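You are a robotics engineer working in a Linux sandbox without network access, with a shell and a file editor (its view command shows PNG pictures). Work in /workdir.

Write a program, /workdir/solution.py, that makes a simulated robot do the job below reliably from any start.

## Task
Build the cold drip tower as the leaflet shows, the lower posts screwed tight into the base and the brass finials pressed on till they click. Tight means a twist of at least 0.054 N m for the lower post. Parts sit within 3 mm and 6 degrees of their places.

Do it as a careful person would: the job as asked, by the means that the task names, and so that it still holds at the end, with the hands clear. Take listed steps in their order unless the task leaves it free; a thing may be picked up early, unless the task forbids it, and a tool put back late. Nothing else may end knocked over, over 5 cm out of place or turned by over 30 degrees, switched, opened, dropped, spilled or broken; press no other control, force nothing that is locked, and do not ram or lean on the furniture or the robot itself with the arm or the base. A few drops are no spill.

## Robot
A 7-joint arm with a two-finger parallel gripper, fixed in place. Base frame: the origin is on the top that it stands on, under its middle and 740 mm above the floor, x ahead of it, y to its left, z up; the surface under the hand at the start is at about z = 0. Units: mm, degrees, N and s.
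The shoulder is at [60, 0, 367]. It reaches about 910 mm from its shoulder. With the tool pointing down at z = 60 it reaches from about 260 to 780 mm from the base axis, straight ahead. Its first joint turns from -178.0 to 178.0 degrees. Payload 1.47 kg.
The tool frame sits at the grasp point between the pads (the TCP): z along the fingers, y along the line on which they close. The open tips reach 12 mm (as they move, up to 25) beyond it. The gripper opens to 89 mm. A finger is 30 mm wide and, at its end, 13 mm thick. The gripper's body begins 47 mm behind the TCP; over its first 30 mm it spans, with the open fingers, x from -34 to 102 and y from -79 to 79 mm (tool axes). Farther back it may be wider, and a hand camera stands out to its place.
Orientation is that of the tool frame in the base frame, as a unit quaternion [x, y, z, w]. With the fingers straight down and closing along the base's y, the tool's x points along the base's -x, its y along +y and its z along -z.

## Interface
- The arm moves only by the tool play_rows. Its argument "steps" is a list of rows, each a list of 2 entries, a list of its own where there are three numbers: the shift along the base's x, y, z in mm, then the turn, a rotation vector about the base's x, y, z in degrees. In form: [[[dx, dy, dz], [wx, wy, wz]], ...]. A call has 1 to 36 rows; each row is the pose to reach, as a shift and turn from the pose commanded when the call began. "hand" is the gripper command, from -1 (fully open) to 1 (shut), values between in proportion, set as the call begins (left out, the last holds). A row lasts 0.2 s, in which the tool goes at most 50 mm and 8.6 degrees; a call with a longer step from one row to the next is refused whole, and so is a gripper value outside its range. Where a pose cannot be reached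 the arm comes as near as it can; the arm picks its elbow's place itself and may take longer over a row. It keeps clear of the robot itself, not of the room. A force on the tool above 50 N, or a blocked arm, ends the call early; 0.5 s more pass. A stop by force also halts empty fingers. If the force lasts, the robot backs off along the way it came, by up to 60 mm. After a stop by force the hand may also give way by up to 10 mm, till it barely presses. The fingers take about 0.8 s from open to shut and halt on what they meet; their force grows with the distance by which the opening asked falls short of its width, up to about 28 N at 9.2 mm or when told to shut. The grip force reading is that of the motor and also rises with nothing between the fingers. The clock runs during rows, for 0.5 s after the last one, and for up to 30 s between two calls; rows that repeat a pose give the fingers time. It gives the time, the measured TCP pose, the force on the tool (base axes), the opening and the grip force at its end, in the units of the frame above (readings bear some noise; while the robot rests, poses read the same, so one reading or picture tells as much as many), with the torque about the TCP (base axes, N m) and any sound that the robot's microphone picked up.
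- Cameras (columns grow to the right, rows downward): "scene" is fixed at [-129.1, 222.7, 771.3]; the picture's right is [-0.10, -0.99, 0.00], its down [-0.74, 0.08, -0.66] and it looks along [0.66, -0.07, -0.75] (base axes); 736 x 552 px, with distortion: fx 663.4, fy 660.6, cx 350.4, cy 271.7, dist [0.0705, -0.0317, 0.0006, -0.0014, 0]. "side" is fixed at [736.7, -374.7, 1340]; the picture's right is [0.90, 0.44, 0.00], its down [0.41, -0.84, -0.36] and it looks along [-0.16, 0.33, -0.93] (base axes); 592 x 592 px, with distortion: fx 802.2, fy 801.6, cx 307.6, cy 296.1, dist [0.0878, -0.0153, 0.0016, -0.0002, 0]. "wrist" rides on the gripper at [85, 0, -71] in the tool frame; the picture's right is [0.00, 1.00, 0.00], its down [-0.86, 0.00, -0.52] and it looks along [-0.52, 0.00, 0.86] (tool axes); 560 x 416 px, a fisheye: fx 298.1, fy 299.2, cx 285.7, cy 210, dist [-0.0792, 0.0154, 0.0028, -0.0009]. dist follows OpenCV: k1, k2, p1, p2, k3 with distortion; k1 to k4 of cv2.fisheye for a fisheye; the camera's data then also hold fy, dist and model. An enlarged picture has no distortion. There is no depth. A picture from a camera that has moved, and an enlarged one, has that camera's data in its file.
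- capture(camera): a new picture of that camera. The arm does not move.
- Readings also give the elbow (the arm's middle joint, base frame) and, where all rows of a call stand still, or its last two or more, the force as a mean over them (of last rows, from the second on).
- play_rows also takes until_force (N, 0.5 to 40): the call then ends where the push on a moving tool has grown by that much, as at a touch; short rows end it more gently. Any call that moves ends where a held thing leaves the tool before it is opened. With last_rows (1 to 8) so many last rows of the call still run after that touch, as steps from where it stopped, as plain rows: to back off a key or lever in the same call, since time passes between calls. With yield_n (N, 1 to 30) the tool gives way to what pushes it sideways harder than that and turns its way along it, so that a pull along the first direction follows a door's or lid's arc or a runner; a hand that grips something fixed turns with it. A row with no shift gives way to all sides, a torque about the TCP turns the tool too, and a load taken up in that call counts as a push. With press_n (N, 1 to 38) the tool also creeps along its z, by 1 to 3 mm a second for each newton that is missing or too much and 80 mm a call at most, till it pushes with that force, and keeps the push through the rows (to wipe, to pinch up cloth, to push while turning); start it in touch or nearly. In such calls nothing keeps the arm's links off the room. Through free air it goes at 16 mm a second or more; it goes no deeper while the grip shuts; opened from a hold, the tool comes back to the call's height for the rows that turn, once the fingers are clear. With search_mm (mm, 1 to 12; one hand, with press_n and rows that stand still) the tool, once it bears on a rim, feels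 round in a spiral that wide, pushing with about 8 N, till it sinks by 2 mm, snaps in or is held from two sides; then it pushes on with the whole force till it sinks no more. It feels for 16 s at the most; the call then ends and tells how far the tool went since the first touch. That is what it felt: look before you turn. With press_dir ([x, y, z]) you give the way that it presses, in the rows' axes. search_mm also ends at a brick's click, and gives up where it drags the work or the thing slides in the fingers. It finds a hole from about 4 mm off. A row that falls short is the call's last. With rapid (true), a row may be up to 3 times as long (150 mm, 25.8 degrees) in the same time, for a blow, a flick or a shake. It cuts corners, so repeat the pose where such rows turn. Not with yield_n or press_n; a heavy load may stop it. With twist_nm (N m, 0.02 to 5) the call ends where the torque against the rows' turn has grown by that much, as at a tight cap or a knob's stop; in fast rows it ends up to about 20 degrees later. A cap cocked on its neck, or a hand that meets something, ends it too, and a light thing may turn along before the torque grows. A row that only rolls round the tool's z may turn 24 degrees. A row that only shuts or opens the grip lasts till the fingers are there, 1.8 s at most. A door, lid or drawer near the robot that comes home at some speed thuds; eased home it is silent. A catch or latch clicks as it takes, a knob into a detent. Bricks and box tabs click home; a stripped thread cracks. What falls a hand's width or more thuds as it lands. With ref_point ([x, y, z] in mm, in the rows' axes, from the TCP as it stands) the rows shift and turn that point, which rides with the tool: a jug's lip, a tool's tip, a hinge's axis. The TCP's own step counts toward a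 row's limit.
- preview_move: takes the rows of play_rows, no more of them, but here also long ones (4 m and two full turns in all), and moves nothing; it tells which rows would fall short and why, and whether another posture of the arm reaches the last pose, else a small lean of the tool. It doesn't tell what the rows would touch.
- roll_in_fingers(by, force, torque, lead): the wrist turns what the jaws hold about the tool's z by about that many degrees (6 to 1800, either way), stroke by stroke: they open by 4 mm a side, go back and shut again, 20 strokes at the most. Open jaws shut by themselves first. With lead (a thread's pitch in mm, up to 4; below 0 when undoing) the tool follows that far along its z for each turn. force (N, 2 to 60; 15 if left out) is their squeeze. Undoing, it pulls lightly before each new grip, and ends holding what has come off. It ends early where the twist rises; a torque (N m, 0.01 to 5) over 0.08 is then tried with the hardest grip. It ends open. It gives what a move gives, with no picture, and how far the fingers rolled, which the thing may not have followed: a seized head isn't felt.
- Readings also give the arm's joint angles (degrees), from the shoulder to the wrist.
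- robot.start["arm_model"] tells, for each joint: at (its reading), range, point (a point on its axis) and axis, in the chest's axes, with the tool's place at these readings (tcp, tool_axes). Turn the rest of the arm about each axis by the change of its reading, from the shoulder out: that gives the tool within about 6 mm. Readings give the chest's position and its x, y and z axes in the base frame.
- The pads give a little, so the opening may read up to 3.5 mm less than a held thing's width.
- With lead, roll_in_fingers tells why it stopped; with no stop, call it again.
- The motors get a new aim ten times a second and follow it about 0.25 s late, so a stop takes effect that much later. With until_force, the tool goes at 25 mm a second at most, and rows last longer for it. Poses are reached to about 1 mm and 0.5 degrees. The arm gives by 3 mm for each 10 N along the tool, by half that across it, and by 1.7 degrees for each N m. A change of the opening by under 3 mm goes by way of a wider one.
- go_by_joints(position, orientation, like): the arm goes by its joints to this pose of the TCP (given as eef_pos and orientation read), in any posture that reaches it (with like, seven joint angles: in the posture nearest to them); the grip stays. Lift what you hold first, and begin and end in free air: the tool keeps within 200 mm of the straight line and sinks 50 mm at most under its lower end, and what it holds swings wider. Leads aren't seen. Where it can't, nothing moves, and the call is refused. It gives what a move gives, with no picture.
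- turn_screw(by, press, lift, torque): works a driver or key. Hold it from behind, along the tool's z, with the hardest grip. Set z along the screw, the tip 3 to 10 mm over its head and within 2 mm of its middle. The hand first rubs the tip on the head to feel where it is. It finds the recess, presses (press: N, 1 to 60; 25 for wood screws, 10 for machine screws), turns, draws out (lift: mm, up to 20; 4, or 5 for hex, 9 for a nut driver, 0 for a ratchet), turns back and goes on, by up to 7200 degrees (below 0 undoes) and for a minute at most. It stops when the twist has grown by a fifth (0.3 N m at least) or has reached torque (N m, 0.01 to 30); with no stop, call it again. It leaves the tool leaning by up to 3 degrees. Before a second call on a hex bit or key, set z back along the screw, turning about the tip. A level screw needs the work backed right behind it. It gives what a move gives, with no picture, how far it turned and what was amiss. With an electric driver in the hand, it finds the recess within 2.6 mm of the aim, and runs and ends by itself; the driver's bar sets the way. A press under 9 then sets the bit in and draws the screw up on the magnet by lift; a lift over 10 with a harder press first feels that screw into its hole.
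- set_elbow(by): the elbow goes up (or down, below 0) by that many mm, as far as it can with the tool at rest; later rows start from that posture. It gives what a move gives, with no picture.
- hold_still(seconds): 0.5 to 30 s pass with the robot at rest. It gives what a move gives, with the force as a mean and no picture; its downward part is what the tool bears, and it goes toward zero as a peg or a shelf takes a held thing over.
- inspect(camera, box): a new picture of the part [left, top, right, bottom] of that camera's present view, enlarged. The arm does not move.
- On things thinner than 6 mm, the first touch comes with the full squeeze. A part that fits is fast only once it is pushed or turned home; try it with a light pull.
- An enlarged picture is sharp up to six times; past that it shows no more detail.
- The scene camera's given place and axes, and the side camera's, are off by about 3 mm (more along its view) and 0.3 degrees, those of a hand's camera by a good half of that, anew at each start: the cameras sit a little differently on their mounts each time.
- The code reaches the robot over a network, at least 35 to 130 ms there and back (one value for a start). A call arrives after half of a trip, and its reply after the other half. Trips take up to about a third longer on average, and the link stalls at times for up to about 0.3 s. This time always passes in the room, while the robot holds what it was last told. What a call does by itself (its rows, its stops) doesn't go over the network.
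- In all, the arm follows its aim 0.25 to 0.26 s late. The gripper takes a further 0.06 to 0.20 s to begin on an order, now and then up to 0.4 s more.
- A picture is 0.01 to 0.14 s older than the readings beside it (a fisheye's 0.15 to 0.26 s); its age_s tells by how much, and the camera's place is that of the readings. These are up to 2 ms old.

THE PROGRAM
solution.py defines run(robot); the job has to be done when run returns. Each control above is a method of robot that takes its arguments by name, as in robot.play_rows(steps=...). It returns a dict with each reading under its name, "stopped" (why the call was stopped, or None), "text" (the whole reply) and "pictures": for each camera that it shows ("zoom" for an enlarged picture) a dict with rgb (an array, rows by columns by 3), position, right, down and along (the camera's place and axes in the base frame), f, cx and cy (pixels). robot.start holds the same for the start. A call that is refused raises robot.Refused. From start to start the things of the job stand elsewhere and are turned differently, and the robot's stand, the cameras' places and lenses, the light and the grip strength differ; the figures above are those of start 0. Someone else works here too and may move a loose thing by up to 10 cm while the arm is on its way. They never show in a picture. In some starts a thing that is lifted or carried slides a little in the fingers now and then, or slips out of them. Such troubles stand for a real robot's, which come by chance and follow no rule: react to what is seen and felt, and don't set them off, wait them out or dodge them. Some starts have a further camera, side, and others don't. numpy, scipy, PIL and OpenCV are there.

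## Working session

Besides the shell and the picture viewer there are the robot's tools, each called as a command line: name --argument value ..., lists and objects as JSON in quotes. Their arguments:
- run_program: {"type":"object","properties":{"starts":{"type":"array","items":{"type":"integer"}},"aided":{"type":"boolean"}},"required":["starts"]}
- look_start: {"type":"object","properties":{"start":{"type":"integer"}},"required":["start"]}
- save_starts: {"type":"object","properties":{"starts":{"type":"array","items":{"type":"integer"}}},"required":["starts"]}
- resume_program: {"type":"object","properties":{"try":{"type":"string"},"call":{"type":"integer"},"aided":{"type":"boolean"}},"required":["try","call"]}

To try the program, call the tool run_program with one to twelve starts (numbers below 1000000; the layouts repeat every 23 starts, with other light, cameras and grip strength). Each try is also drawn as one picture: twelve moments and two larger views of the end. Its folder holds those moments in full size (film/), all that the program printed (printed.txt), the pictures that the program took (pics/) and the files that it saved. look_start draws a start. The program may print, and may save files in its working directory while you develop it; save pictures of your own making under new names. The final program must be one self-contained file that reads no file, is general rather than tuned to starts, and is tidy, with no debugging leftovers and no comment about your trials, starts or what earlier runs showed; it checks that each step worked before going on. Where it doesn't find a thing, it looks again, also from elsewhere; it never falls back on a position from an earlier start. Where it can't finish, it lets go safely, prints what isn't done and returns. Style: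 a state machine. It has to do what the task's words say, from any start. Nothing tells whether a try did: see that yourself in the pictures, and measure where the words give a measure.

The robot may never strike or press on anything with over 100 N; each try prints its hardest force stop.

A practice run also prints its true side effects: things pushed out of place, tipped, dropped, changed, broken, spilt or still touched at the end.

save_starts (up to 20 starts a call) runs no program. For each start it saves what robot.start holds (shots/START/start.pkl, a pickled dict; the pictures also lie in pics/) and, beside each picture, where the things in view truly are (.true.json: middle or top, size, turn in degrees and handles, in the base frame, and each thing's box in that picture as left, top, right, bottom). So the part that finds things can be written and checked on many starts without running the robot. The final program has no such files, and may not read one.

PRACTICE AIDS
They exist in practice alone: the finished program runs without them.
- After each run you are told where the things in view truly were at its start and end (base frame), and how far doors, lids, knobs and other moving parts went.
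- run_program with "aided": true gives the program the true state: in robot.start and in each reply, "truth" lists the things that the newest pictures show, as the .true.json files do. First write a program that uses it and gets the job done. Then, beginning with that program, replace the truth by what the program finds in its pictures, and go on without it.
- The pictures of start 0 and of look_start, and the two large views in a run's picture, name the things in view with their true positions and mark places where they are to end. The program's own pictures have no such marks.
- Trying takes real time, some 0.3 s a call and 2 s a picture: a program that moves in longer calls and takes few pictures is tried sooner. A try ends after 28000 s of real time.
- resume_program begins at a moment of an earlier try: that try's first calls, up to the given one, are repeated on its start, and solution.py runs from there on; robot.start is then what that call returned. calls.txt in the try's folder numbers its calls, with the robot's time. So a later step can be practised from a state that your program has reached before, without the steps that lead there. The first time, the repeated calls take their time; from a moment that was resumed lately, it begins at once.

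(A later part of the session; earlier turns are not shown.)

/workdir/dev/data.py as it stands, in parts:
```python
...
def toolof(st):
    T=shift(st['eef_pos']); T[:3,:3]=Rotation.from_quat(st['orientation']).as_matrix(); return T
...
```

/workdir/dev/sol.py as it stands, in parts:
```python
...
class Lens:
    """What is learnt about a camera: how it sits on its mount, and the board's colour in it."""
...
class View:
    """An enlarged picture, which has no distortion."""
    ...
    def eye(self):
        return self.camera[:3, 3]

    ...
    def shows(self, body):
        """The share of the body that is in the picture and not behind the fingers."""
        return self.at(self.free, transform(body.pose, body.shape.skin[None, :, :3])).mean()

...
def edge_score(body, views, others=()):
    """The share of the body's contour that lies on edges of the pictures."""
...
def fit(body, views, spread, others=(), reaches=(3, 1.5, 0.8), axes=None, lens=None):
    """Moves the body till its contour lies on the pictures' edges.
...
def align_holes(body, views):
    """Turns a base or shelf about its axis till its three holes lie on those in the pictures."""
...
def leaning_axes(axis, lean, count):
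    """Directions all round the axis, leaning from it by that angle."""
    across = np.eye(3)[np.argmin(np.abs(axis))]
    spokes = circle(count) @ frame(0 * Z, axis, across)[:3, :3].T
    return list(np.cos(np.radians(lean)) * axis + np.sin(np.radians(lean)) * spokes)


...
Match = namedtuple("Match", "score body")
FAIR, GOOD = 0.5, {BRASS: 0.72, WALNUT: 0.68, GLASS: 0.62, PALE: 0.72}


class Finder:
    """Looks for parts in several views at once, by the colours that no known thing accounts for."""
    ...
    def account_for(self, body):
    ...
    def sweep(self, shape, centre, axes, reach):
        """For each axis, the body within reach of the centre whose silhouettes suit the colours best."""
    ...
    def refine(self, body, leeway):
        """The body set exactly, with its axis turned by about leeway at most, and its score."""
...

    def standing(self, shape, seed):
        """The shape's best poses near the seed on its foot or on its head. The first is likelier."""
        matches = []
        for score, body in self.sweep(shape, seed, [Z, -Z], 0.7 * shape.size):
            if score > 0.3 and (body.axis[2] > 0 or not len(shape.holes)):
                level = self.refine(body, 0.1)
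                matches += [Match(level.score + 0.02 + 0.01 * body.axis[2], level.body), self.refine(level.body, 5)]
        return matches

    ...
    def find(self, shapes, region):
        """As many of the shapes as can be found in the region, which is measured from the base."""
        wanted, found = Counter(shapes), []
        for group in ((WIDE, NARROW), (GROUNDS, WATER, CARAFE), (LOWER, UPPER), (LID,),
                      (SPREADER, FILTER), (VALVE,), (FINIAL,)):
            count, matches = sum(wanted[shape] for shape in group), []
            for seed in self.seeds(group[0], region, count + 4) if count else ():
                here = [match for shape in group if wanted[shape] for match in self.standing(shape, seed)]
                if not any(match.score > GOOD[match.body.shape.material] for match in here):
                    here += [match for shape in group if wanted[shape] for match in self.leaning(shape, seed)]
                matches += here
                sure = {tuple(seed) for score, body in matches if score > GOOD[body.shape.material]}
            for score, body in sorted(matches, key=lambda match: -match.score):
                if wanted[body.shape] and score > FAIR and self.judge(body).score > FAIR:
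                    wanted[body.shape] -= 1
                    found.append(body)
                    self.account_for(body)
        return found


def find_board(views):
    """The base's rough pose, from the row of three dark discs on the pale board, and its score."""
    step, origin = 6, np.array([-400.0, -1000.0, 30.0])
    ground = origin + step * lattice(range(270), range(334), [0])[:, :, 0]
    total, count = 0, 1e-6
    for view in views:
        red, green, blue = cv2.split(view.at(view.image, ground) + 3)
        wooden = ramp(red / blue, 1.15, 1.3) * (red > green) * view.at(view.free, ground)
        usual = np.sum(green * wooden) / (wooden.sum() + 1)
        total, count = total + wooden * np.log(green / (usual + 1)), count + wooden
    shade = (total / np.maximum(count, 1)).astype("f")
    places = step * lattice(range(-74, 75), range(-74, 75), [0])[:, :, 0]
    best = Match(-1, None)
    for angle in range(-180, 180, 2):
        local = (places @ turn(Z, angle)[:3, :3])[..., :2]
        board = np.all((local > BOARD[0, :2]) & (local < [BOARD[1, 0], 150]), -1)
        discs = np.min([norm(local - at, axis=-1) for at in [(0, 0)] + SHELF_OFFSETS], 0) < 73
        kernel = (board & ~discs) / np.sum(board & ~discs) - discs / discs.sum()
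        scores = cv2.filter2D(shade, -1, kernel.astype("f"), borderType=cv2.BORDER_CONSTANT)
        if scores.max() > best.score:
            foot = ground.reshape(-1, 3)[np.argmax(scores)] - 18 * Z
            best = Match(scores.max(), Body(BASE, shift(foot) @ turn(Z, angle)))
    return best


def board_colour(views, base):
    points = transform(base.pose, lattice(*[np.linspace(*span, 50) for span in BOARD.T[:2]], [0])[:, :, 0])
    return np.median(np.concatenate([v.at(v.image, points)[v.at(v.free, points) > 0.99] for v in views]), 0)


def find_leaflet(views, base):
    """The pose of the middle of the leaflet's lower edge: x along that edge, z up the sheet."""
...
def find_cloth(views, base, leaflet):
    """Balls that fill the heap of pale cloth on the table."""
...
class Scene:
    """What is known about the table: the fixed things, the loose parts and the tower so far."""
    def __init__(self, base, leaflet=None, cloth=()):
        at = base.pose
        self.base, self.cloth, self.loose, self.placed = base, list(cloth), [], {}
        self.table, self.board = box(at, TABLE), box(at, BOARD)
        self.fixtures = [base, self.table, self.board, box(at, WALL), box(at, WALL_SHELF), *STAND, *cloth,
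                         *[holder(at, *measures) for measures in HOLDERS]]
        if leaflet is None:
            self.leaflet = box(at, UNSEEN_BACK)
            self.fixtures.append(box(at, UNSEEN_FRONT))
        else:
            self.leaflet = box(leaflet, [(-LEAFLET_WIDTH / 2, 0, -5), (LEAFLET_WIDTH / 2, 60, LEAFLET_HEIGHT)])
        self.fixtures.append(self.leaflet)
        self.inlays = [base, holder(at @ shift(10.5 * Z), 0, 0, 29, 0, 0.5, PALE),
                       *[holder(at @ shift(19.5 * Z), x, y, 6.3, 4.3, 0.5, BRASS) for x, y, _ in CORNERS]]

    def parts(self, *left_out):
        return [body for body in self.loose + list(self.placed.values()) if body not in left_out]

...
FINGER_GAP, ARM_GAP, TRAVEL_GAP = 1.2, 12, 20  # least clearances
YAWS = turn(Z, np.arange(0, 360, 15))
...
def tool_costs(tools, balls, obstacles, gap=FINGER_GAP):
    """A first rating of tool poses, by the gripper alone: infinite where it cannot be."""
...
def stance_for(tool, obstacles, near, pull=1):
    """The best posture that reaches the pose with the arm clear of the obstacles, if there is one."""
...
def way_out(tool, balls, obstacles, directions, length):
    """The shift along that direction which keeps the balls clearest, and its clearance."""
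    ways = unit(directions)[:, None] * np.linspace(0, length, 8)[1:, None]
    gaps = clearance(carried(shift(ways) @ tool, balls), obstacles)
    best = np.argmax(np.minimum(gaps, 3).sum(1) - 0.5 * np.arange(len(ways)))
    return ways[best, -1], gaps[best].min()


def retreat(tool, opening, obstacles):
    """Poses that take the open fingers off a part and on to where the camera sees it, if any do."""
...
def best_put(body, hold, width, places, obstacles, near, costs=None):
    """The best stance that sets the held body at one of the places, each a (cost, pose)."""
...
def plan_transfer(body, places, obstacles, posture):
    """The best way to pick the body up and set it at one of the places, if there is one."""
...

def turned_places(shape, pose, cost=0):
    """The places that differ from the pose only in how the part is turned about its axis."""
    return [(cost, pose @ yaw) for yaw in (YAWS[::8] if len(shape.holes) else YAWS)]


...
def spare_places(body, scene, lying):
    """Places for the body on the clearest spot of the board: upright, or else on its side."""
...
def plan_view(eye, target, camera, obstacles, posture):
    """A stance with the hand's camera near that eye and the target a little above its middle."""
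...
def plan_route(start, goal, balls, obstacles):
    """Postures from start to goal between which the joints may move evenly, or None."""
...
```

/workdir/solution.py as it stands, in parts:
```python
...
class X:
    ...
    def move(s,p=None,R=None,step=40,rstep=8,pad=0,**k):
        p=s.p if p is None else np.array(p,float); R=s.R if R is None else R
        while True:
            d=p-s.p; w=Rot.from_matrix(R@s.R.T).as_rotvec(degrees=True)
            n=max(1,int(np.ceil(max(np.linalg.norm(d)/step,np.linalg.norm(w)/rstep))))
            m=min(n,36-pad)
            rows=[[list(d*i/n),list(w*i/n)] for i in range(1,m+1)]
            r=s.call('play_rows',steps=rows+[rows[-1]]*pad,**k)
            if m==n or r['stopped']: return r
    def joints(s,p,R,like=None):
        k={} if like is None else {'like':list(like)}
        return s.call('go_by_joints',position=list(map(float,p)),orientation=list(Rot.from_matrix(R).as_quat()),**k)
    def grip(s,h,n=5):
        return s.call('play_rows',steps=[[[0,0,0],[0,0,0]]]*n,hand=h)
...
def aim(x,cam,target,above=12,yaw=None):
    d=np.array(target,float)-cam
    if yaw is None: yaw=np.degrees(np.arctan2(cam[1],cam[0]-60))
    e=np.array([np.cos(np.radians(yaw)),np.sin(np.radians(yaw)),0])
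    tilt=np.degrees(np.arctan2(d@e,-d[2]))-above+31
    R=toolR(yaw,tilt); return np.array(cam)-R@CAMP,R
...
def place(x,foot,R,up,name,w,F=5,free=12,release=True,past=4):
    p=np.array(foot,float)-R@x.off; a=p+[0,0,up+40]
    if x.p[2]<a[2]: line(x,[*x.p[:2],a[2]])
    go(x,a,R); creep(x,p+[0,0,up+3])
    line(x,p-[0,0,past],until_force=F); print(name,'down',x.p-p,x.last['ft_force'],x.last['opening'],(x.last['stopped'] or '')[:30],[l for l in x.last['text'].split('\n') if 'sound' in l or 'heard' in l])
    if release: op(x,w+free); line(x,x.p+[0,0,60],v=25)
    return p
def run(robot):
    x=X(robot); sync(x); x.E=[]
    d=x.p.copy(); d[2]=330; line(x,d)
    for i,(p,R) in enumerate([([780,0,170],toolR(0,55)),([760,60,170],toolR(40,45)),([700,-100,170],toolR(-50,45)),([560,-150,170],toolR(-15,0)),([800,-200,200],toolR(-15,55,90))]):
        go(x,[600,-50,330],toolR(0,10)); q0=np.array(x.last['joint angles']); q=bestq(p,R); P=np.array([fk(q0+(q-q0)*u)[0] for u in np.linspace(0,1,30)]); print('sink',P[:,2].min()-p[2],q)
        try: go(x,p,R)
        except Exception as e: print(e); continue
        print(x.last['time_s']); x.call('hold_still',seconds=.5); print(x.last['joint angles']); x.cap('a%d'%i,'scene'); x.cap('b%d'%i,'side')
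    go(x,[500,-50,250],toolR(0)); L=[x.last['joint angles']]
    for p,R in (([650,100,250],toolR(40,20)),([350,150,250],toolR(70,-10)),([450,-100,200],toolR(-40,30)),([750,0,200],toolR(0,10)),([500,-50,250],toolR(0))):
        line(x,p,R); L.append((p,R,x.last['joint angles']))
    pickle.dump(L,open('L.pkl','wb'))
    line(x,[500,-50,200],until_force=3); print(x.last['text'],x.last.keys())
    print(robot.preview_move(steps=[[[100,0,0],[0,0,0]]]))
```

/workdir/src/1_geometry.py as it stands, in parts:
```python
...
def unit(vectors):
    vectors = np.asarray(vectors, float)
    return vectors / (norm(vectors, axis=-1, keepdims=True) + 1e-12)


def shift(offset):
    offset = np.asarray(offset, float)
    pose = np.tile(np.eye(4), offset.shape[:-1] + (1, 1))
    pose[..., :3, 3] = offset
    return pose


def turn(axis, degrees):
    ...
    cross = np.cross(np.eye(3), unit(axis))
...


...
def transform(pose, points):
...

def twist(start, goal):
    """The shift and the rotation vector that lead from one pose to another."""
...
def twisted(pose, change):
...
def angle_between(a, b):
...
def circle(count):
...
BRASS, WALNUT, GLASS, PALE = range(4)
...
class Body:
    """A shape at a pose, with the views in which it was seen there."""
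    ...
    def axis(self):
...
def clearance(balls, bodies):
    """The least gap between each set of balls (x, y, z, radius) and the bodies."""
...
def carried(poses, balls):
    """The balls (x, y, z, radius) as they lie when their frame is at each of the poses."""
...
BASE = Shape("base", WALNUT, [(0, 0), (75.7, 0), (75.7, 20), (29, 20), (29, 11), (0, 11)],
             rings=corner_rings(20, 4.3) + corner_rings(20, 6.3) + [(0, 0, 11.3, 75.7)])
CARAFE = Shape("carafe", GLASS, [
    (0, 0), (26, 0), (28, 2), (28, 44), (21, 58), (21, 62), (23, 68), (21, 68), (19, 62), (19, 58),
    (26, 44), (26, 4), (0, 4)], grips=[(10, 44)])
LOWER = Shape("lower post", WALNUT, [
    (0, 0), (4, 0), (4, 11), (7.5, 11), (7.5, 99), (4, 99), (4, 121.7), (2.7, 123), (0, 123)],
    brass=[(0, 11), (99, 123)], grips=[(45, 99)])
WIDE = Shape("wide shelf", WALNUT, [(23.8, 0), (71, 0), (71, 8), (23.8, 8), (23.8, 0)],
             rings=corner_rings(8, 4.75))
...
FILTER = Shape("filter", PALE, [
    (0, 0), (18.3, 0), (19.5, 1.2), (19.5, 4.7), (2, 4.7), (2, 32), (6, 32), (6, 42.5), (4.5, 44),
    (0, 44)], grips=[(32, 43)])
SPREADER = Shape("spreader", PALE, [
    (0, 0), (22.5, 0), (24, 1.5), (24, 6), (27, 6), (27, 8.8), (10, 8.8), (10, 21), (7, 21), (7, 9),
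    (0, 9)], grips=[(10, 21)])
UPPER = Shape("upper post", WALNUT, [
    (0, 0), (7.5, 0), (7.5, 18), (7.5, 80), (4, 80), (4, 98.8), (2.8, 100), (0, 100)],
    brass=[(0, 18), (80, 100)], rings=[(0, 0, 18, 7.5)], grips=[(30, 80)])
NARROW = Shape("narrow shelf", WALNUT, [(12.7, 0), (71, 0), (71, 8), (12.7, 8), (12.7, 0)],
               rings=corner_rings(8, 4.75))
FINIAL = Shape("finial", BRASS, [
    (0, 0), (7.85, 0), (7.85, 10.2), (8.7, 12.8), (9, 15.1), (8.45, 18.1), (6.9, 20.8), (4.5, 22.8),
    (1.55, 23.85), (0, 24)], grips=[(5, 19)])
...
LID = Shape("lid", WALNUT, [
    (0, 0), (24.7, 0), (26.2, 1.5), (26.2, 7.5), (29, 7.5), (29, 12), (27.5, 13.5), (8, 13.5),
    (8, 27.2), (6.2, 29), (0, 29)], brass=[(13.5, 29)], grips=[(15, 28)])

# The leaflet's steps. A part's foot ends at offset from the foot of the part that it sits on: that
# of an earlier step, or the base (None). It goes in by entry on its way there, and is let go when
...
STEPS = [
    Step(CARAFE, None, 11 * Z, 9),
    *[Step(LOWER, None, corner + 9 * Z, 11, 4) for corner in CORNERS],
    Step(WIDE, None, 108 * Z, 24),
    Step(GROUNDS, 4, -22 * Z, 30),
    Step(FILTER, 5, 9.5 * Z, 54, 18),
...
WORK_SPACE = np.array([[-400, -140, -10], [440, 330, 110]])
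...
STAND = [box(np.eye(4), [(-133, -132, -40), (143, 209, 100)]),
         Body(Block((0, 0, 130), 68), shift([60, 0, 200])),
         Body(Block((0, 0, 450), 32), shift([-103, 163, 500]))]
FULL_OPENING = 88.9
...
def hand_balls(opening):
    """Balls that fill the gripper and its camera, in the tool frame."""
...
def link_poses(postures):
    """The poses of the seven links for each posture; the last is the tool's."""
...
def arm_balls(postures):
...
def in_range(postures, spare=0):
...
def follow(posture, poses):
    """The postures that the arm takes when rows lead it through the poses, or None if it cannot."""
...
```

```bash
cd /workdir; grep -h -i -E "rolled|twist|left|stopped in" runs/*/printed.txt | cut -c1-600 | awk '!s[substr($0,1,25)]++' | head -14
```

```text
up t 1.4 p [306.9, 290.7, 380.8] F [0.0, -1.1, -0.2] T [-0.04, -0.02, -0.01] op 88.9 0.1 q [42.1, -19.0, 6.6, 127.1, 2.2, 71.6, -132.3] stop stopped in row 2: the arm was blocked (hand on something outside); the commanded pose is now the measured one real 1.3
dict_keys(['stopped', 'text', 'time_s', 'eef_pos', 'orientation', 'ft_force', 'torque', 'opening', 'gripper_force', 'joint angles', 'elbow', "joints allow a turn about the tool's z of", 'the wrist leant on something, up to 14 N', 'chest position', 'chest axes', 'stops so far', 'stopped in row 2', 'truth', 'pictures']) dict_keys([])
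stopped in row 2: the arm was blocked (hand on something outside); the commanded pose is now the measured one
narrow t 31.3 p [626.7, 9.5, 151.7] F [-0.5, -0.3, 0.0] T [-0.05, 0.01, -0.01] op 88.8 0.1 q [15.8, 56.4, -14.7, 131.6, 3.9, -80.6, 13.7] stop stopped in row 11: the arm was blocked (hand on something outside); the commanded pose is now the measured one real 7.6
lid t 32.6 p [655.1, 79.5, 157.7] F [-0.1, 0.5, 0.2] T [-0.02, -0.02, -0.01] op 88.8 0.0 q [19.8, 61.9, -11.2, 121.4, 7.9, -83.2, 10.8] stop stopped in row 4: the arm was blocked (forearm on something outside); the commanded pose is now the measured one real 3.2
down | time_s: 26.7 ; eef_pos: [540.3, 21.4, 68.6] ; orientation: [1.0, -0.002, -0.001, 0.001] ; ft_force: [0.9, -0.8, -2.2] ; torque: [0.01, -0.05, -0.01] ; opening: 56.0 ; gripper_force: 27.9 ; joint angles: [1.3, 30.0, 1.1, 125.3, -1.5, 24.8, 3.8] ; stopped in row 1: the force on the tool changed by as much as was asked; the commanded pose now lies on the row's line, as far along as the tool got
down | time_s: 45.3 ; eef_pos: [539.8, 79.2, 118.0] ; orientation: [1.0, -0.002, 0.0, 0.001] ; ft_force: [0.2, 0.3, 0.0] ; torque: [0.05, 0.04, -0.03] ; opening: 14.7 ; gripper_force: 28.1 ; joint angles: [29.8, 24.9, -20.1, 124.5, 15.3, 32.8, -1.3] ; stopped in row 1: the force on the tool changed by as much as was asked; the commanded pose now lies on the row's line, as far along as the tool got
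roll | time_s: 112.8 ; eef_pos: [539.3, 78.4, 113.6] ; orientation: [-0.499, 0.867, -0.001, -0.003] ; ft_force: [-0.5, -0.6, 0.3] ; mean force: [0.14, 0.13, -0.21] ; torque: [-0.01, 0.03, 0.0] ; opening: 22.7 ; gripper_force: 0.1 ; joint angles: [37.5, 27.2, -27.8, 123.9, 22.0, 34.0, 114.0] ; fingers rolled: 1042.0 ; strokes: 8 ; stopped: the twist at the wrist rose to the torque asked for
roll | time_s: 124.1 ; eef_pos: [539.3, 78.4, 113.4] ; orientation: [-0.471, 0.882, -0.001, -0.003] ; ft_force: [-0.6, 0.2, 0.0] ; mean force: [-0.03, -0.13, 0.03] ; torque: [-0.01, -0.03, 0.01] ; opening: 22.7 ; gripper_force: 0.0 ; joint angles: [38.1, 27.4, -28.4, 123.9, 22.6, 34.0, 117.2] ; fingers rolled: 2.0 ; strokes: 2 ; stopped: the twist at the wrist rose to the torque asked for
roll | time_s: 135.8 ; eef_pos: [539.3, 78.4, 113.2] ; orientation: [-0.443, 0.897, -0.001, -0.004] ; ft_force: [0.2, 0.8, -0.7] ; mean force: [0.08, -0.08, -0.18] ; torque: [-0.02, 0.01, -0.02] ; opening: 22.7 ; gripper_force: 0.2 ; joint angles: [38.7, 27.6, -29.0, 123.9, 23.2, 34.1, 120.4] ; fingers rolled: 2.0 ; strokes: 2 ; stopped: the twist at the wrist rose to the torque asked for
0.1 strokes: 2;stopped: the twist at the wrist rose to the torque asked for
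0.13 strokes: 2;stopped: the twist at the wrist rose to the torque asked for
0.16 strokes: 2;stopped: the twist at the wrist rose to the torque asked for
post down [0.08 0.29 3.9 ] [-0.6, -0.8, 2.1] 14.8 stopped in row 1: the force on
```

```bash
cd /workdir; cat > src/4_machine.py <<'E'
# ------------------------------------------------------------------------------------------------
# The job
# ------------------------------------------------------------------------------------------------

# Where the hand's camera goes and what it looks at, from the foot of the base.
BASE_VIEWS = [((-120, 0, 290), (0, 0, 20)), ((60, -130, 260), (0, 0, 20)), ((40, 140, 280), (0, 0, 20))]
SURVEY_VIEWS = [((-140, -30, 390), (-240, 30, 0)), ((-200, 230, 390), (-250, 180, 0)),
                ((0, 230, 390), (0, 180, 0)), ((180, 210, 390), (250, 180, 0)),
                ((200, -30, 390), (260, 20, 0)), ((30, -50, 390), (0, 40, 0))]
TOWER_SPACE = np.array([[-90, -90, 100], [90, 90, 330]])
SEAT_SEARCH = [0 * Z, 0 * Z, *1.3 * circle(6)[[0, 2, 4, 1, 3, 5]], *2.6 * circle(8)]
SETBACKS_PER_STEP = 10
THREAD_LEAD = 1.25


class Setback(Exception):
    """Something did not go as planned."""


def eased(pose_at, step, swing):
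    """Runs of poses from pose_at(0) to pose_at(1) that start and end gently, within a row's limits."""
    shares = np.linspace(0, 1, 41)
    poses = [pose_at(share) for share in shares]
    moves = norm(np.reshape([twist(a, b) for a, b in zip(poses, poses[1:])], (-1, 2, 3)), axis=2)
    effort = np.r_[0, np.cumsum(np.max(moves / [step, swing], 1) + 1e-6)]
    runs = int(effort[-1] / 23) + 1
    time = np.linspace(0, 1, int(1.5 * effort[-1] / runs) + 3)[1:]
    return [[pose_at(share) for share in
             np.interp((run + time ** 2 * (3 - 2 * time)) * effort[-1] / runs, effort, shares)]
            for run in range(runs)]


class Arm:
    """The robot's controls in terms of poses."""

    def __init__(self, robot):
        self.robot, self.lens, self.width = robot, Lens(), None
        self.read(robot.start)
        self.aim = self.tool
        self.fisheye = robot.start["pictures"]["wrist"]
        self.camera = inv(self.tool) @ View(self.fisheye, self.lens).given

    def read(self, reply):
        self.tool = shift(reply["eef_pos"])
        self.tool[:3, :3] = Rotation.from_quat(reply["orientation"]).as_matrix()
        self.posture, self.opening = np.array(reply["joint angles"]), reply["opening"]
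        self.stopped, self.text = reply.get("stopped"), reply.get("text", "")

    def call(self, control, **arguments):
        try:
            reply = getattr(self.robot, control)(**arguments)
        except self.robot.Refused as refusal:
            raise Setback(f"{control} was refused: {refusal}") from None
        self.read(reply)
        return reply

    def holds(self):
        return self.width is not None and abs(self.opening - self.width + 1) < 4

    def moved(self, goal, may_touch=False):
        """Checks how the last call ended, and tells whether that was at a touch."""
        self.aim = self.tool if self.stopped else goal
        if self.width is not None and not self.holds():
            raise Setback("the part left the fingers")
        if self.stopped and not (may_touch and "as much as was asked" in self.stopped):
            raise Setback(self.stopped)
        return bool(self.stopped)

    def play(self, poses, **options):
        steps = [twist(self.aim, pose).reshape(2, 3).tolist() for pose in poses]
        self.call("play_rows", steps=steps, **options)
        return self.moved(poses[-1], "until_force" in options)

    def line(self, goal, step=25):
        start, change = self.aim, twist(self.aim, goal)
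        for poses in eased(lambda share: twisted(start, share * change), step, 6):
            self.play(poses)

    def feel(self, goal, force, step=2.5):
        """Goes slowly to the goal, or till it meets that force. Tells whether it did."""
        change = twist(self.aim, goal)
        count = min(36, 1 + int(norm(change[:3]) / step))
        return self.play([twisted(self.aim, change * (i + 1) / count) for i in range(count)], until_force=force)

    def swing(self, posture):
        goal = link_poses(posture)[-1]
        self.call("go_by_joints", position=goal[:3, 3].tolist(), like=posture.tolist(),
                  orientation=Rotation.from_matrix(goal[:3, :3]).as_quat().tolist())
        self.moved(goal)

    def travel(self, route, obstacles):
        """Follows the route. A load goes by gentle rows, where those keep the arm clear."""
        for start, goal in zip(route, route[1:]):
            runs, postures = [], None
            if self.width is not None:
                runs = eased(lambda share: link_poses(start + share * (goal - start))[-1], 30, 6.5)
                postures = follow(self.posture, np.concatenate(runs))
            if (postures is not None and in_range(postures).all()
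                    and clearance(arm_balls(postures), obstacles).min() > ARM_GAP):
                for poses in runs:
                    self.play(poses)
            else:
                self.swing(goal)

    def open(self, opening):
        self.width = None
        self.play([self.aim] * 2, hand=float(np.clip(1 - 2 * opening / FULL_OPENING, -1, 1)))

    def shut(self, width):
        """Shuts the fingers, and tells whether they met something of that width."""
        self.play([self.aim] * 4, hand=1)
        self.width = width
        if not self.holds():
            self.width = None
        return self.holds()

    def roll(self, degrees, torque):
        """Screws the post between the fingers, and tells whether the twist rose to the torque."""
        self.width = None
        self.call("roll_in_fingers", by=degrees, torque=torque, force=15, lead=THREAD_LEAD * np.sign(degrees))
        self.aim = self.tool
        return "rose to the torque" in self.text

    def look(self, target, radius):
        """A sharp view, from the hand's camera, of what lies within the radius of the target."""
        self.call("hold_still", seconds=0.8)
        lens, (height, width) = self.fisheye, self.fisheye["rgb"].shape[:2]
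        local = transform(inv(self.tool @ self.camera), target)
        angle = np.radians(angle_between(local, Z))
        angle *= 1 + np.dot(lens["dist"], angle ** np.array([2, 4, 6, 8]))
        half = np.clip(lens["f"] * np.arctan(radius / norm(local)), 36, height / 2 - 1)
        middle = np.clip(lens["f"] * angle * unit(local[:2]) + [lens["cx"], lens["cy"]],
                         half, [width - half, height - half])
        reply = self.call("inspect", camera="wrist", box=[int(edge) for edge in (*middle - half, *middle + half)])
        return View(reply["pictures"]["zoom"], self.lens, self.tool, self.opening)

    def overview(self):
        height, width = self.robot.start["pictures"]["scene"]["rgb"].shape[:2]
        return View(self.call("inspect", camera="scene", box=[0, 0, width, height])["pictures"]["zoom"], Lens())


class Builder:
    """The state machine. Each state is a method that returns the next, or None at the end."""

    def __init__(self, robot):
        self.arm, self.scene = Arm(robot), None
        self.index, self.setbacks, self.tight = None, Counter(), set()
        self.body = self.plan = self.hold = self.places = None
        self.aside, self.last_seen = False, None

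    def run(self):
        state = self.find_board
        while state:
            try:
                state = state()
            except Setback as setback:
                print(f"Setback in {state.__name__}: {setback}")
                self.setbacks[self.index] += 1
                state = self.recover if self.setbacks[self.index] <= SETBACKS_PER_STEP else self.give_up

    # Helpers

    @property
    def step(self):
        return STEPS[self.index]

    def seat_of(self, index):
        """Where the part of that step belongs: upright, on its support as that was seen to stand."""
        step, base = STEPS[index], self.scene.base
        support = self.scene.placed.get(step.support, base)
        seat = shift(step.offset)
        if step.support is not None:
            seat[:3, 3] += self.nominal_foot(step.support)
            seat[:2, 3] = base.local(transform(support.pose, step.offset.clip(0) + step.entry * Z))[:2]
        return base.pose @ seat

    def nominal_foot(self, index):
        return 0 * Z if index is None else STEPS[index].offset + self.nominal_foot(STEPS[index].support)

    def missing(self):
        return list((Counter(step.shape for step in STEPS)
                     - Counter(body.shape for body in self.scene.parts())).elements())

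    def obstacles(self):
        return self.scene.obstacles(self.body if self.arm.holds() else None)

    def go(self, stance, opening=None):
        """Takes the arm to the stance, with what it holds, and there sets the fingers' opening."""
        balls = hand_balls(self.arm.opening)
        if self.arm.holds():
            balls = np.r_[balls, carried(self.hold, self.body.shape.skin)]
        route = stance and plan_route(self.arm.posture, stance.posture, balls, self.obstacles())
        if not route:
            raise Setback("there is no clear way")
        self.arm.travel(route, self.obstacles())
        if opening and abs(opening - self.arm.opening) > 3:
            self.arm.open(opening)

    def view_from(self, eye, target, radius):
        self.go(plan_view(eye, target, self.arm.camera, self.obstacles(), self.arm.posture), FULL_OPENING)
        return self.arm.look(target, radius)

    def views_of(self, layout, radius):
        return [self.view_from(*transform(self.scene.base.pose, pair), radius) for pair in layout]

    def views_round(self, target, radius, height=290, spread=120, count=3):
        eyes = target + height * Z + spread * circle(count) @ self.scene.base.pose[:3, :3].T * [-1, -1, 0]
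        return [self.view_from(eye, target, radius) for eye in eyes]

    def take_stock(self, views, regions):
        """Brings the list of loose parts up to date with the views."""
        scene = self.scene
        finder = Finder(views, scene, scene.inlays + list(scene.placed.values()))
        for body in list(scene.loose):
            if sum(view.shows(body) > 0.7 for view in views) >= 2 and not finder.confirms(body):
                scene.loose.remove(body)
            else:
                finder.account_for(body)
        for region in regions:
            scene.loose += finder.find(self.missing(), region)

    def withdraw(self):
        """Takes the open fingers off the part."""
        arm = self.arm
        way = retreat(arm.aim, arm.opening, self.scene.obstacles())
        for pose in way or [shift(-60 * arm.aim[:3, 2]) @ arm.aim]:
            arm.line(pose, 12 if pose is (way or [pose])[0] else 35)

    def see_hold(self):
        """Looks how the part lies in the fingers now."""
        arm, shape = self.arm, self.body.shape
        expected = arm.tool @ self.hold
        view = arm.look(Body(shape, expected).centre, 1.1 * shape.size + 10)
        score, body = find_held(shape, expected, arm.tool, view)
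        if not arm.holds() or score < HELD_SCORE:
            raise Setback("the part is not seen in the fingers")
        self.hold = inv(arm.tool) @ body.pose

    # States

    def find_board(self):
        """Finds the board in the scene camera, and failing that from other places as well."""
        arm, views = self.arm, []
        for bearing in (None, -15, -55, 25):
            if bearing is not None:
                arm.line(shift(max(0, 330 - arm.aim[2, 3]) * Z) @ arm.aim)
                lookout = turn(Z, bearing) @ shift([400, 0, 330]) @ turn(Y, 160) @ turn(Z, 180)
                arm.swing(stance_for(lookout, STAND, arm.posture).posture)
                views.append(arm.look(transform(lookout, 350 * Z - 70 * X), 270))
            views.append(arm.overview())
            score, base = find_board(views)
            if score > 0.45:
                self.scene = Scene(base)
                return self.survey
        raise Setback("the board is not to be seen")

    def survey(self):
        """Measures the base, learns how the hand's camera sits, and finds all that is on the table."""
        scene, lens = self.scene, self.arm.lens
        close, wide = self.views_of(BASE_VIEWS, 110), self.views_of(SURVEY_VIEWS, 225)
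        lens.board_colour = board_colour(wide, scene.base)
        base = measure_base(scene, close, wide)
        if base is None:
            self.scene = None
            raise Setback("the base is not where it seemed to be")
        leaflet = find_leaflet(wide, base)
        self.scene = Scene(base, leaflet, find_cloth(wide, base, leaflet))
        self.take_stock(wide + close, [WORK_SPACE])
        return self.choose

    def choose(self):
        """Picks the leaflet's next step, a part for it, and a way to bring that to its seat."""
        scene, arm = self.scene, self.arm
        self.index = next((i for i in range(len(STEPS)) if i not in scene.placed), None)
        if self.index is None:
            return self.review
        shape, self.aside = self.step.shape, False
        bodies = [body for body in scene.loose if body.shape is shape]
        if not bodies:
            raise Setback(f"no {shape.name} has been found")
        seat = turned_places(shape, self.seat_of(self.index) @ shift(self.step.short * Z))
        choices = [(plan_transfer(body, seat, scene.obstacles(body), arm.posture), body) for body in bodies]
        choices = [choice for choice in choices if choice[0]]
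        if not choices:
            return self.make_way
        self.plan, self.body = min(choices, key=lambda choice: choice[0].cost)
        self.places = seat
        return self.approach

    def make_way(self):
        """Sets the part down so that it can be gripped better, or else moves a neighbour aside."""
        scene, self.aside = self.scene, True
        self.setbacks[self.index] += 1
        part = next(body for body in scene.loose if body.shape is self.step.shape)
        options = [(part, False)] if part.shape in STEADY else []
        options += [(part, True)] if part.axis[2] < 0.8 else []
        seat = self.seat_of(self.index)[:3, 3]
        for body in sorted(scene.loose, key=lambda b: min(norm(b.centre - part.centre), norm(b.centre - seat))):
            options += [(body, body.shape not in STEADY)] if body is not part and len(options) < 5 else []
        for self.body, lying in options if self.setbacks[self.index] <= SETBACKS_PER_STEP else ():
            self.places = spare_places(self.body, scene, lying)
            self.plan = plan_transfer(self.body, self.places, scene.obstacles(self.body), self.arm.posture)
            if self.plan:
                return self.approach
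        self.last_seen = part.centre
        raise Setback(f"the {part.shape.name} cannot be gripped")

    def approach(self):
        """Goes to just short of the part, and looks whether it still is where it was seen."""
        body, plan, others = self.body, self.plan, self.scene.obstacles(self.body)
        self.last_seen = body.centre
        if self.arm.opening > plan.grip.opening:
            self.arm.open(plan.grip.opening)
        self.go(plan.hover, plan.grip.opening)
        view = self.arm.look(body.centre, 1.15 * body.shape.size + 10)
        if not still_there(body, view, others):
            self.scene.loose.remove(body)
            raise Setback(f"the {body.shape.name} is not where it was seen")
        return self.grasp

    def grasp(self):
        arm, body, plan = self.arm, self.body, self.plan
        tool = body.pose @ inv(plan.hold)
        way = retreat(tool, plan.grip.opening, self.scene.obstacles())
        if not way:
            return self.choose
        arm.line(way[0], 35)
        if arm.feel(tool, 5, 5):
            raise Setback(f"the fingers met something on their way to the {body.shape.name}")
        if not arm.shut(plan.grip.width):
            arm.open(plan.grip.opening)
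            raise Setback(f"the fingers missed the {body.shape.name}")
        landing = transform(inv(arm.tool), tool[:3, 3])
        self.hold = shift(landing * [1, 0, 1]) @ plan.hold
        return self.lift

    def lift(self):
        arm, body = self.arm, self.body
        balls = np.r_[hand_balls(arm.opening), carried(self.hold, body.shape.skin)]
        directions = [Z, body.axis * np.sign(body.axis[2]), *leaning_axes(Z, 30, 8), *leaning_axes(Z, 75, 8)]
        way, _ = way_out(arm.aim, balls, self.obstacles(), directions, 40)
        arm.line(shift(way) @ arm.aim, 10)
        return self.carry

    def carry(self):
        """Brings the part to just over its place, and there looks how it lies in the fingers."""
        arm, height = self.arm, 35 if self.aside else self.step.entry - self.step.short + 22
        for _ in range(3):
            self.last_seen = transform(arm.tool, 0 * Z)
            put = best_put(self.body, self.hold, arm.opening, self.places, self.obstacles(), arm.posture)
            if not put:
                break
            self.places, place = self.places, put.tool @ self.hold
            self.go(stance_for(shift(height * Z) @ put.tool, self.obstacles(), put.posture, 10))
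            self.see_hold()
            tool = place @ inv(self.hold)
            if np.abs(twist(put.tool, tool)).max() < 8 and tool_costs(
                    tool[None], hand_balls(arm.opening + 6), self.obstacles(), 0)[0] < np.inf:
                self.place = place
                return self.set_down if self.aside else self.seat
        raise Setback(f"the {self.body.shape.name} cannot be brought to its place as it is held")

    def seat(self):
        """Lowers the part into its seat; where it lands on the rim, tries again all round."""
        arm, step = self.arm, self.step
        beyond = 0 if step.shape is FILTER else 3.5
        for attempt, offset in enumerate(SEAT_SEARCH):
            goal = shift(offset) @ self.place @ inv(self.hold)
            arm.line(shift((step.entry - step.short + 4) * Z) @ goal, 10)
            touched = arm.feel(shift(-beyond * Z) @ goal, 4)
            if touched and attempt == 0 and self.height_over_place() > 2:
                self.see_hold()
            if self.height_over_place() < 2 or step.shape is FINIAL and self.height_over_place() < 6:
                return {LOWER: self.screw, FINIAL: self.press}.get(step.shape, self.release)
        raise Setback(f"the {step.shape.name} does not go into its seat")

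    def height_over_place(self):
        return (self.arm.tool @ self.hold)[2, 3] - self.place[2, 3]

    def press(self):
        """Presses the finial on till it clicks."""
        arm = self.arm
        for force in (8, 14, 22, None):
            if "snap" in arm.text or "click" in arm.text:
                return self.release
            if force:
                arm.feel(shift(-(5 + force / 3) * Z) @ arm.aim, force, 1.5)
        if self.height_over_place() > 1.5:
            raise Setback("the finial does not click")
        return self.release

    def screw(self):
        """Screws the lower post in till it is tight, holding it from straight above."""
        arm, scene = self.arm, self.scene
        post = Body(LOWER, self.place)
        if angle_between(self.hold[:3, 2], -Z) > 2 or norm(transform(self.hold, 90 * Z)[:2]) > 1.5:
            self.let_go(post)
            self.go(plan_screwing(post, scene.obstacles(), arm.posture), 28)
            arm.feel(shift(-60 * Z) @ arm.aim, 5, 5)
        else:
            self.settle(post)
        if not any(arm.roll(1500, 0.08) for _ in range(2)) or not any(arm.roll(90, 0.11) for _ in range(2)):
            raise Setback("the post does not come tight")
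        post.pose = self.seat_of(self.index)
        self.withdraw()
        return self.verify

    def settle(self, body):
        """Notes that the part now stands there on its own."""
        self.scene.loose.remove(self.body)
        self.scene.loose.append(body)
        self.body, self.last_seen = body, body.centre

    def let_go(self, body):
        self.arm.open(self.arm.opening + 9)
        self.settle(body)
        self.withdraw()

    def release(self):
        self.let_go(Body(self.step.shape, self.place @ shift(-self.step.short * Z)))
        return self.verify

    def verify(self):
        """Looks whether the part sits in its seat: from here, and in doubt from all round."""
        body, scene = self.body, self.scene
        views = [self.arm.look(body.centre, 1.15 * body.shape.size + 10)]
        if not is_seated(body, views, scene.obstacles(body)):
            views += self.views_round(body.centre, body.shape.size + 25, 200, 190)
            if not is_seated(body, views, scene.obstacles(body)):
                scene.loose.remove(body)
                raise Setback(f"the {body.shape.name} does not sit in its seat")
        scene.loose.remove(body)
        scene.placed[self.index] = body
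        return self.choose

    def set_down(self):
        """Sets the part down on the board and lets go of it."""
        arm = self.arm
        goal = self.place @ inv(self.hold)
        arm.line(shift(8 * Z) @ goal, 10)
        arm.feel(shift(-6 * Z) @ goal, 2)
        self.let_go(Body(self.body.shape, arm.tool @ self.hold))
        return self.search

    def search(self):
        """Looks round where a part was last seen, and over the whole table if any is still missing."""
        scene = self.scene
        if self.last_seen is not None:
            spot = scene.base.local(self.last_seen) * [1, 1, 0]
            region = np.clip(spot + [[-140, -140, -99], [140, 140, 199]], *WORK_SPACE)
            self.take_stock(self.views_round(transform(scene.base.pose, spot + 20 * Z), 150), [region])
        if self.missing():
            self.take_stock(self.views_of(SURVEY_VIEWS, 225), [WORK_SPACE])
        if self.missing() and scene.placed:
            tower = transform(scene.base.pose, 120 * Z)
            self.take_stock(self.views_round(tower, 170, 230, 230, 4), [WORK_SPACE, TOWER_SPACE])
        self.last_seen = None
        return self.choose

    def recover(self):
        """After a setback: frees the hand without harm, then looks at the table afresh."""
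        arm, scene = self.arm, self.scene
        if scene is None or scene.unseen:
            return self.find_board
        if arm.holds():
            self.aside, self.last_seen = True, None
            for lying in (self.body.shape not in STEADY, True):
                self.places = spare_places(self.body, scene, lying)
                if best_put(self.body, self.hold, arm.opening, self.places, self.obstacles(), arm.posture):
                    return self.lift
            self.lower_anywhere()
        elif arm.width is not None:
            arm.width, self.last_seen = None, transform(arm.tool, 0 * Z)
            scene.loose.remove(self.body)
        if clearance(carried(arm.aim, hand_balls(arm.opening)), scene.obstacles()) < 10:
            self.withdraw()
        return self.search

    def lower_anywhere(self):
        """Lowers what the hand holds till it bears on something, and lets go."""
        while self.arm.aim[2, 3] > 0 and not self.arm.feel(shift(-100 * Z) @ self.arm.aim, 3):
            pass
        self.let_go(Body(self.body.shape, self.arm.tool @ self.hold))

    def review(self):
        return self.finish

    def finish(self):
        print("The tower is built.")

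    def give_up(self):
        """Lets go safely and tells what is left."""
        try:
            if self.arm.holds():
                self.lower_anywhere()
        except Setback as setback:
            print(f"The hand could not be cleared: {setback}")
        placed = self.scene.placed if self.scene else {}
        print("Not done:", ", ".join(step.shape.name for i, step in enumerate(STEPS) if i not in placed))


def run(robot):
    Builder(robot).run()
E
python3 - <<'E'
s=open('/workdir/src/2_vision.py').read()
s=s.replace('''    def standing(self''','''    def confirms(self, body):
        """Whether the body is where it was thought to be; if so, its pose is set afresh."""
        score, fresh = self.refine(body, leeway_of(body))
        if score > FAIR and norm(fresh.centre - body.centre) < 5:
            body.pose, body.views = fresh.pose, fresh.views
        return body.pose is fresh.pose

    def standing(self''')
s=s.replace('''def find_board(views):''','''def leeway_of(body):
    """How far a body's axis may be off: hardly at all where it stands on a flat end."""
    return 0.1 if abs(body.axis[2]) > 0.9998 else 4


def still_there(body, view, others):
    """Whether a close view shows the body where it was seen before; if so, its pose is set afresh."""
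    leeway, fresh = leeway_of(body), Body(body.shape, body.pose)
    fit(fresh, [view], [1.5, 1.5, 1.5, leeway, leeway, 1], others)
    if edge_score(fresh, [view], others) < CLOSE_SCORE[body.shape.material]:
        return False
    body.views.append(view)
    fit(fresh, body.views, [2, 2, 2, leeway, leeway, 1], others, (1.5, 0.8))
    body.pose = fresh.pose
    return edge_score(fresh, [view], others) > 0.8 * CLOSE_SCORE[body.shape.material]


def find_held(shape, expected, tool, view):
    """The part in the fingers: about as expected, or else slid and swung between the pads."""
    body = Body(shape, expected)
    fit(body, [view], [0.4, 0.2, 0.4, 0.2, 0.3, 0.3], (), (1.5, 0.8), tool)
    matches = [Match(edge_score(body, [view]) + 0.08, body)]
    pads = tool @ shift(12 * Z)
    for slide, swing in itertools.product((0, 4, 9), (0, -8, 8, -18, 18)):
        body = Body(shape, shift(-slide * Z) @ pads @ turn(Y, swing) @ inv(pads) @ expected)
        fit(body, [view], [3, 0.3, 3, 0.5, 6, 1.5], (), (4, 2, 0.8), tool)
        matches.append(Match(edge_score(body, [view]), body))
    return max(matches, key=lambda match: match.score)


def is_seated(body, views, others):
    """Whether the views show the body in the seat where it was left; if so, its pose is set afresh."""
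    fresh = Body(body.shape, body.pose)
    fit(fresh, views, [0.5, 0.5, 0.7, 0.4, 0.4, 0.5], others, (1.5, 0.8))
    seated = edge_score(fresh, views, others) > SEATED_SCORE and norm(fresh.centre - body.centre) < 2.2
    if seated:
        body.pose = fresh.pose
    return seated


def measure_base(scene, close, wide):
    """The base's exact pose, or None. The camera's place on its mount is fitted along with it."""
    rough, lens = scene.base, close[0].lens
    centre = Finder(close, scene, []).sweep(BASE, rough.centre, [Z], 35)[0].body.centre
    base = Body(BASE, shift(centre - rough.centre) @ rough.pose)
    fit(base, close, [6, 6, 6, 0.1, 0.1, 1], (), (8, 4, 2))
    align_holes(base, close)
    fit(base, close + wide, [3, 3, 3, 0.1, 0.1, 2], (), (3, 2, 1.2, 0.8, 0.8), lens=lens)
    return base if edge_score(base, close) > FAIR else None


def find_board(views):''')
s=s.replace("PALE: 0.72}\n","PALE: 0.72}\nCLOSE_SCORE = {BRASS: 0.3, WALNUT: 0.3, GLASS: 0.22, PALE: 0.3}\nHELD_SCORE = SEATED_SCORE = 0.2\n")
s=s.replace("        if leaflet is None:\n","        self.unseen = leaflet is None\n        if self.unseen:\n")
s=s.replace("                sure = {tuple(seed) for score, body in matches if score > GOOD[body.shape.material]}\n","")
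open('/workdir/src/2_vision.py','w').write(s)
s=open('/workdir/src/1_geometry.py').read()
s=s.replace("# The leaflet's steps.","STEADY = (CARAFE, WIDE, FILTER, SPREADER, UPPER, NARROW, FINIAL, LID)  # may be stood on the board\n\n# The leaflet's steps.")
open('/workdir/src/1_geometry.py','w').write(s)
s=open('/workdir/src/3_planning.py').read()
s=s.replace('''def turned_places''','''def plan_screwing(post, obstacles, posture):
    """A stance straight over the standing post, 60 mm short of gripping it."""
    stances = [stance_for(post.pose @ shift(155 * Z) @ yaw @ turn(Y, 180), obstacles, posture) for yaw in YAWS]
    return min(filter(None, stances), key=lambda stance: stance.cost, default=None)


def turned_places''')
open('/workdir/src/3_planning.py','w').write(s)
E
cat > dev/harness.py <<'E'


# ---- development harness ----
import pickle as _pk, time as _tm, traceback as _tb, os as _os
cv2.setNumThreads(1)
_LOG = None
def log(*a):
    print(*a, file=_LOG, flush=True)
class _Proxy:
    def __init__(s, robot):
        s.r, s.start, s.Refused, s.n, s.tag, s.t, s.truth = robot, robot.start, robot.Refused, 0, '', 0, None
    def __getattr__(s, name):
        def f(**k):
            t = _tm.time(); r = getattr(s.r, name)(**k); s.n += 1; s.t = r['time_s']
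            extra = [l for l in r['text'].split('\n') if l.strip() and not l.startswith(('time_s', 'eef_pos', 'orient', 'ft_force', 'torque', 'opening', 'gripper_f', 'joint', 'elbow', 'chest', 'stops so', 'mean force'))]
            kk = {a: (len(b) if a == 'steps' else b) for a, b in k.items() if a not in ('position', 'orientation', 'like', 'camera')}
            if name != 'hold_still':
                log('  ', s.n, '%.0f' % r['time_s'], name, kk, r['eef_pos'], 'o', r['opening'], 'F', r['ft_force'], 'q', np.round(r['joint angles']).astype(int).tolist(), ' ; '.join(extra)[:200] if name != 'inspect' else '')
            if name == 'inspect':
                p = dict(r['pictures']['zoom']); p['rgb'] = cv2.imencode('.png', p['rgb'])[1]
                _pk.dump(dict(pic=p, state={a: r[a] for a in ('eef_pos', 'orientation', 'opening', 'joint angles')}, truth=r.get('truth')), open('%03d_%s.pkl' % (s.n, s.tag), 'wb'))
            return r
        return f
def _spy(name):
    fn = globals()[name]
    def f(*a, **k):
        t = _tm.process_time(); first = a[0]; before = first.pose if isinstance(first, Body) else a[1]
        r = fn(*a, **k)
        if name == 'find_held':
            b = r.body; log('   @', name, b.shape.name, '%.2f' % r.score, twist(inv(a[2]) @ before, inv(a[2]) @ b.pose).round(1), '%.1fs' % (_tm.process_time() - t))
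            _pk.dump((b.shape.name, before, b.pose, _P.n), open('%03d_held.dat' % _P.n, 'wb'))
        else:
            V = a[1] if isinstance(a[1], list) else [a[1]]
            log('   @', name, first.shape.name, r, '%.2f' % edge_score(first, V, a[2]), twist(before, first.pose).round(1), first.centre.round(1))
            _pk.dump((first.shape.name, before, first.pose, _P.n, [(b.shape.name, b.pose) for b in a[2] if isinstance(b.shape, Shape) and b.shape.name != 'holder']), open('%03d_%s.dat' % (_P.n, name), 'wb'))
        return r
    globals()[name] = f
def _dump(b):
    sc = b.scene
    return dict(base=sc.base.pose, leaflet=sc.leaflet.pose, cloth=[(c.shape.rounding, c.pose) for c in sc.cloth], loose=[(x.shape.name, x.pose) for x in sc.loose],
                placed={i: x.pose for i, x in sc.placed.items()}, mount=b.arm.lens.mount, colour=b.arm.lens.board_colour, posture=b.arm.posture, camera=b.arm.camera, index=b.index)
class Stop(Exception): pass
def run(robot):
    global _LOG, _P
    _LOG = open('log.txt', 'w'); np.set_printoptions(precision=2, suppress=True, linewidth=200); t0 = _tm.time()
    _P = _Proxy(robot)
    for n in ('still_there', 'find_held', 'is_seated'): _spy(n)
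    def wrap(name):
        fn = getattr(Builder, name)
        def f(self):
            _P.tag = name; c = _tm.process_time()
            log(name, self.index, self.index is not None and self.step.shape.name, 'real %.0f' % (_tm.time() - t0))
            if name in ('choose', 'review'): _pk.dump(_dump(self), open('%03d_scene.dat' % _P.n, 'wb'))
            if name == STOP_AT: raise Stop
            try: r = fn(self)
            except Setback as e:
                log('SETBACK', name, e); raise
            if name in ('survey', 'search'): log('   @ found', [(x.shape.name, x.centre.round().tolist(), round(angle_between(x.axis, Z))) for x in self.scene.loose], 'missing', [x.name for x in self.missing()], 'mount', twist(np.eye(4), self.arm.lens.mount), 'base', twist(np.eye(4), self.scene.base.pose))
            if name in ('choose', 'make_way') and r.__name__ == 'approach': p = self.plan; log('   @ plan', self.body.shape.name, self.body.centre.round(), 'lean', p.grip.lean, 'hold', p.hold[:3, 3].round(), 'cost %.1f' % p.cost, 'cpu %.1f' % (_tm.process_time() - c))
            return r
        f.__name__ = name; setattr(Builder, name, f)
    src = open(__file__).read() if '__file__' in globals() and _os.path.exists(__file__) else ''
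    for n in STATES: wrap(n)
    try: HOOK(_P)
    except Stop: pass
    except Exception: log(_tb.format_exc()); print(_tb.format_exc()[-600:])
    print('sim %.0f real %.0f cpu %.0f' % (_P.t, _tm.time() - t0, _tm.process_time()))
STATES = 'find_board survey choose make_way approach grasp lift carry seat press screw release verify set_down search recover review finish give_up'.split()
STOP_AT = None
def HOOK(robot): Builder(robot).run()
E
cat > dev/build.sh <<'E'
cd /workdir; cat src/[1-4]_*.py > dev/sol.py; cat dev/sol.py dev/harness.py $1 > solution.py
E
cat > dev/h_survey.py <<'E'
def HOOK(robot):
    def stock(self,*a): raise Stop
    Builder.take_stock=stock
    b=Builder(robot)
    try: b.run()
    finally: _pk.dump(_dump(b),open('scene.dat','wb')); print(twist(np.eye(4),b.arm.lens.mount),twist(np.eye(4),b.scene.base.pose))
E
sh dev/build.sh dev/h_survey.py; cat > tmp/g3.py <<'E'
import sys; sys.path.insert(0,'dev')
from data import *
for s in (21,0,8):
    d=start(s); a=0 if s!=8 else -45; base=Body(BASE,turn(Z,a)@shift([540,21,12])); sc=Scene(base); q=np.array(d['joint angles']); cam=inv(toolof(d))@View(d['pictures']['wrist'],Lens()).given
    for pair in BASE_VIEWS+SURVEY_VIEWS:
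        t=time.time(); e,g=transform(base.pose,pair); st=plan_view(e,g,cam,sc.obstacles(),q); t1=time.time(); r=plan_route(q,st.posture,hand_balls(88),sc.obstacles()); q=st.posture
        print(q.round(),st.tool[:3,3].round(),((st.tool@cam)[:3,3]-e).round(),r and len(r),'%.1f %.1f'%(t1-t,time.time()-t1))
E
OMP_NUM_THREADS=1 python3 tmp/g3.py
```

```text
[  19.   -7.  -31.  148.   41.   31. -155.] [472. -31. 220.] [0. 0. 0.] 2 0.1 0.0
[-19.  10.   9. 126.  22.  44.  10.] [537. -40. 213.] [0. 0. 0.] 2 0.1 0.0
[  3.   7.  12. 126. -21.  46. -20.] [532.  82. 232.] [0. 0. 0.] 2 0.1 0.0
[ 11. -37.   2. 150.  -5.  68.  60.] [341.  43. 325.] [0. 0. 0.] 2 0.1 0.0
[ 38. -32.  18. 149.  -7.  59.  55.] [274. 239. 314.] [0. 0. 0.] 2 0.1 0.0
[ 43.  -6. -12. 133. -21.  39.  30.] [488. 225. 308.] [0. 0. 0.] 2 0.1 0.0
[ 29.  21. -10. 106. -13.  25.  15.] [685. 210. 299.] [0. 0. 0.] 2 0.1 0.0
[  3.  18.  -2. 110.   3.  23.  15.] [703.  17. 302.] [0. 0. 0.] 2 0.1 0.0
[  6. -13.  -7. 138.   9.  40.  10.] [511.   6. 316.] [0. 0. 0.] 2 0.1 0.0
[  20.   -7.  -32.  148.   40.   31. -155.] [472. -31. 220.] [0. 0. 0.] 2 0.1 0.0
[-19.  10.   8. 126.  22.  44.  10.] [537. -41. 213.] [0. 0. 0.] 2 0.1 0.0
[  3.   7.  12. 126. -21.  46. -20.] [532.  82. 232.] [0. 0. 0.] 2 0.1 0.0
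[ 11. -37.   2. 150.  -5.  68.  60.] [340.  43. 325.] [ 0. -0.  0.] 2 0.2 0.0
[ 38. -33.  18. 149.  -7.  59.  55.] [274. 238. 314.] [0. 0. 0.] 2 0.1 0.0
[ 43.  -7. -11. 133. -21.  39.  30.] [488. 224. 309.] [0. 0. 0.] 2 0.1 0.0
[ 29.  21. -11. 106. -13.  24.  15.] [685. 209. 300.] [0. 0. 0.] 2 0.1 0.0
[  4.  18.  -2. 110.   3.  23.  15.] [702.  17. 302.] [ 0. -0.  0.] 2 0.1 0.0
[  6. -13.  -7. 138.   9.  40.  10.] [511.   6. 316.] [0. 0. 0.] 2 0.1 0.0
[-48.  -5.  14. 148. -54.  30. 155.] [ 379. -273.  215.] [0. 0. 0.] 2 0.1 0.0
[-61.  23.   8. 104.   4.  60.  60.] [ 386. -414.  217.] [0. 0. 0.] 2 0.1 0.0
[-34.   7.   1. 128. -27.  41.  -5.] [ 435. -306.  228.] [0. 0. 0.] 2 0.1 0.0
[-43. -20.   7. 137.  -9.  74.  85.] [ 297. -218.  321.] [0. 0. 0.] 2 0.1 0.0
[  1. -37.   4. 153. -15.  60.  55.] [363. -25. 314.] [-0. -0.  0.] 2 0.1 0.0
[-24.  -7.   4. 134. -16.  36.  20.] [ 504. -187.  309.] [ 0.  0. -0.] 2 0.1 0.0
[-26.  22.  -5. 105. -13.  24.  10.] [ 633. -337.  300.] [0. 0. 0.] 2 0.1 0.0
[-48.  21.   0. 106.   5.  25.  10.] [ 509. -485.  302.] [0. 0. 0.] 2 0.1 0.0
[-41.  -8.  -8. 131.   3.  43.  25.] [ 377. -353.  318.] [0. 0. 0.] 2 0.1 0.0
```

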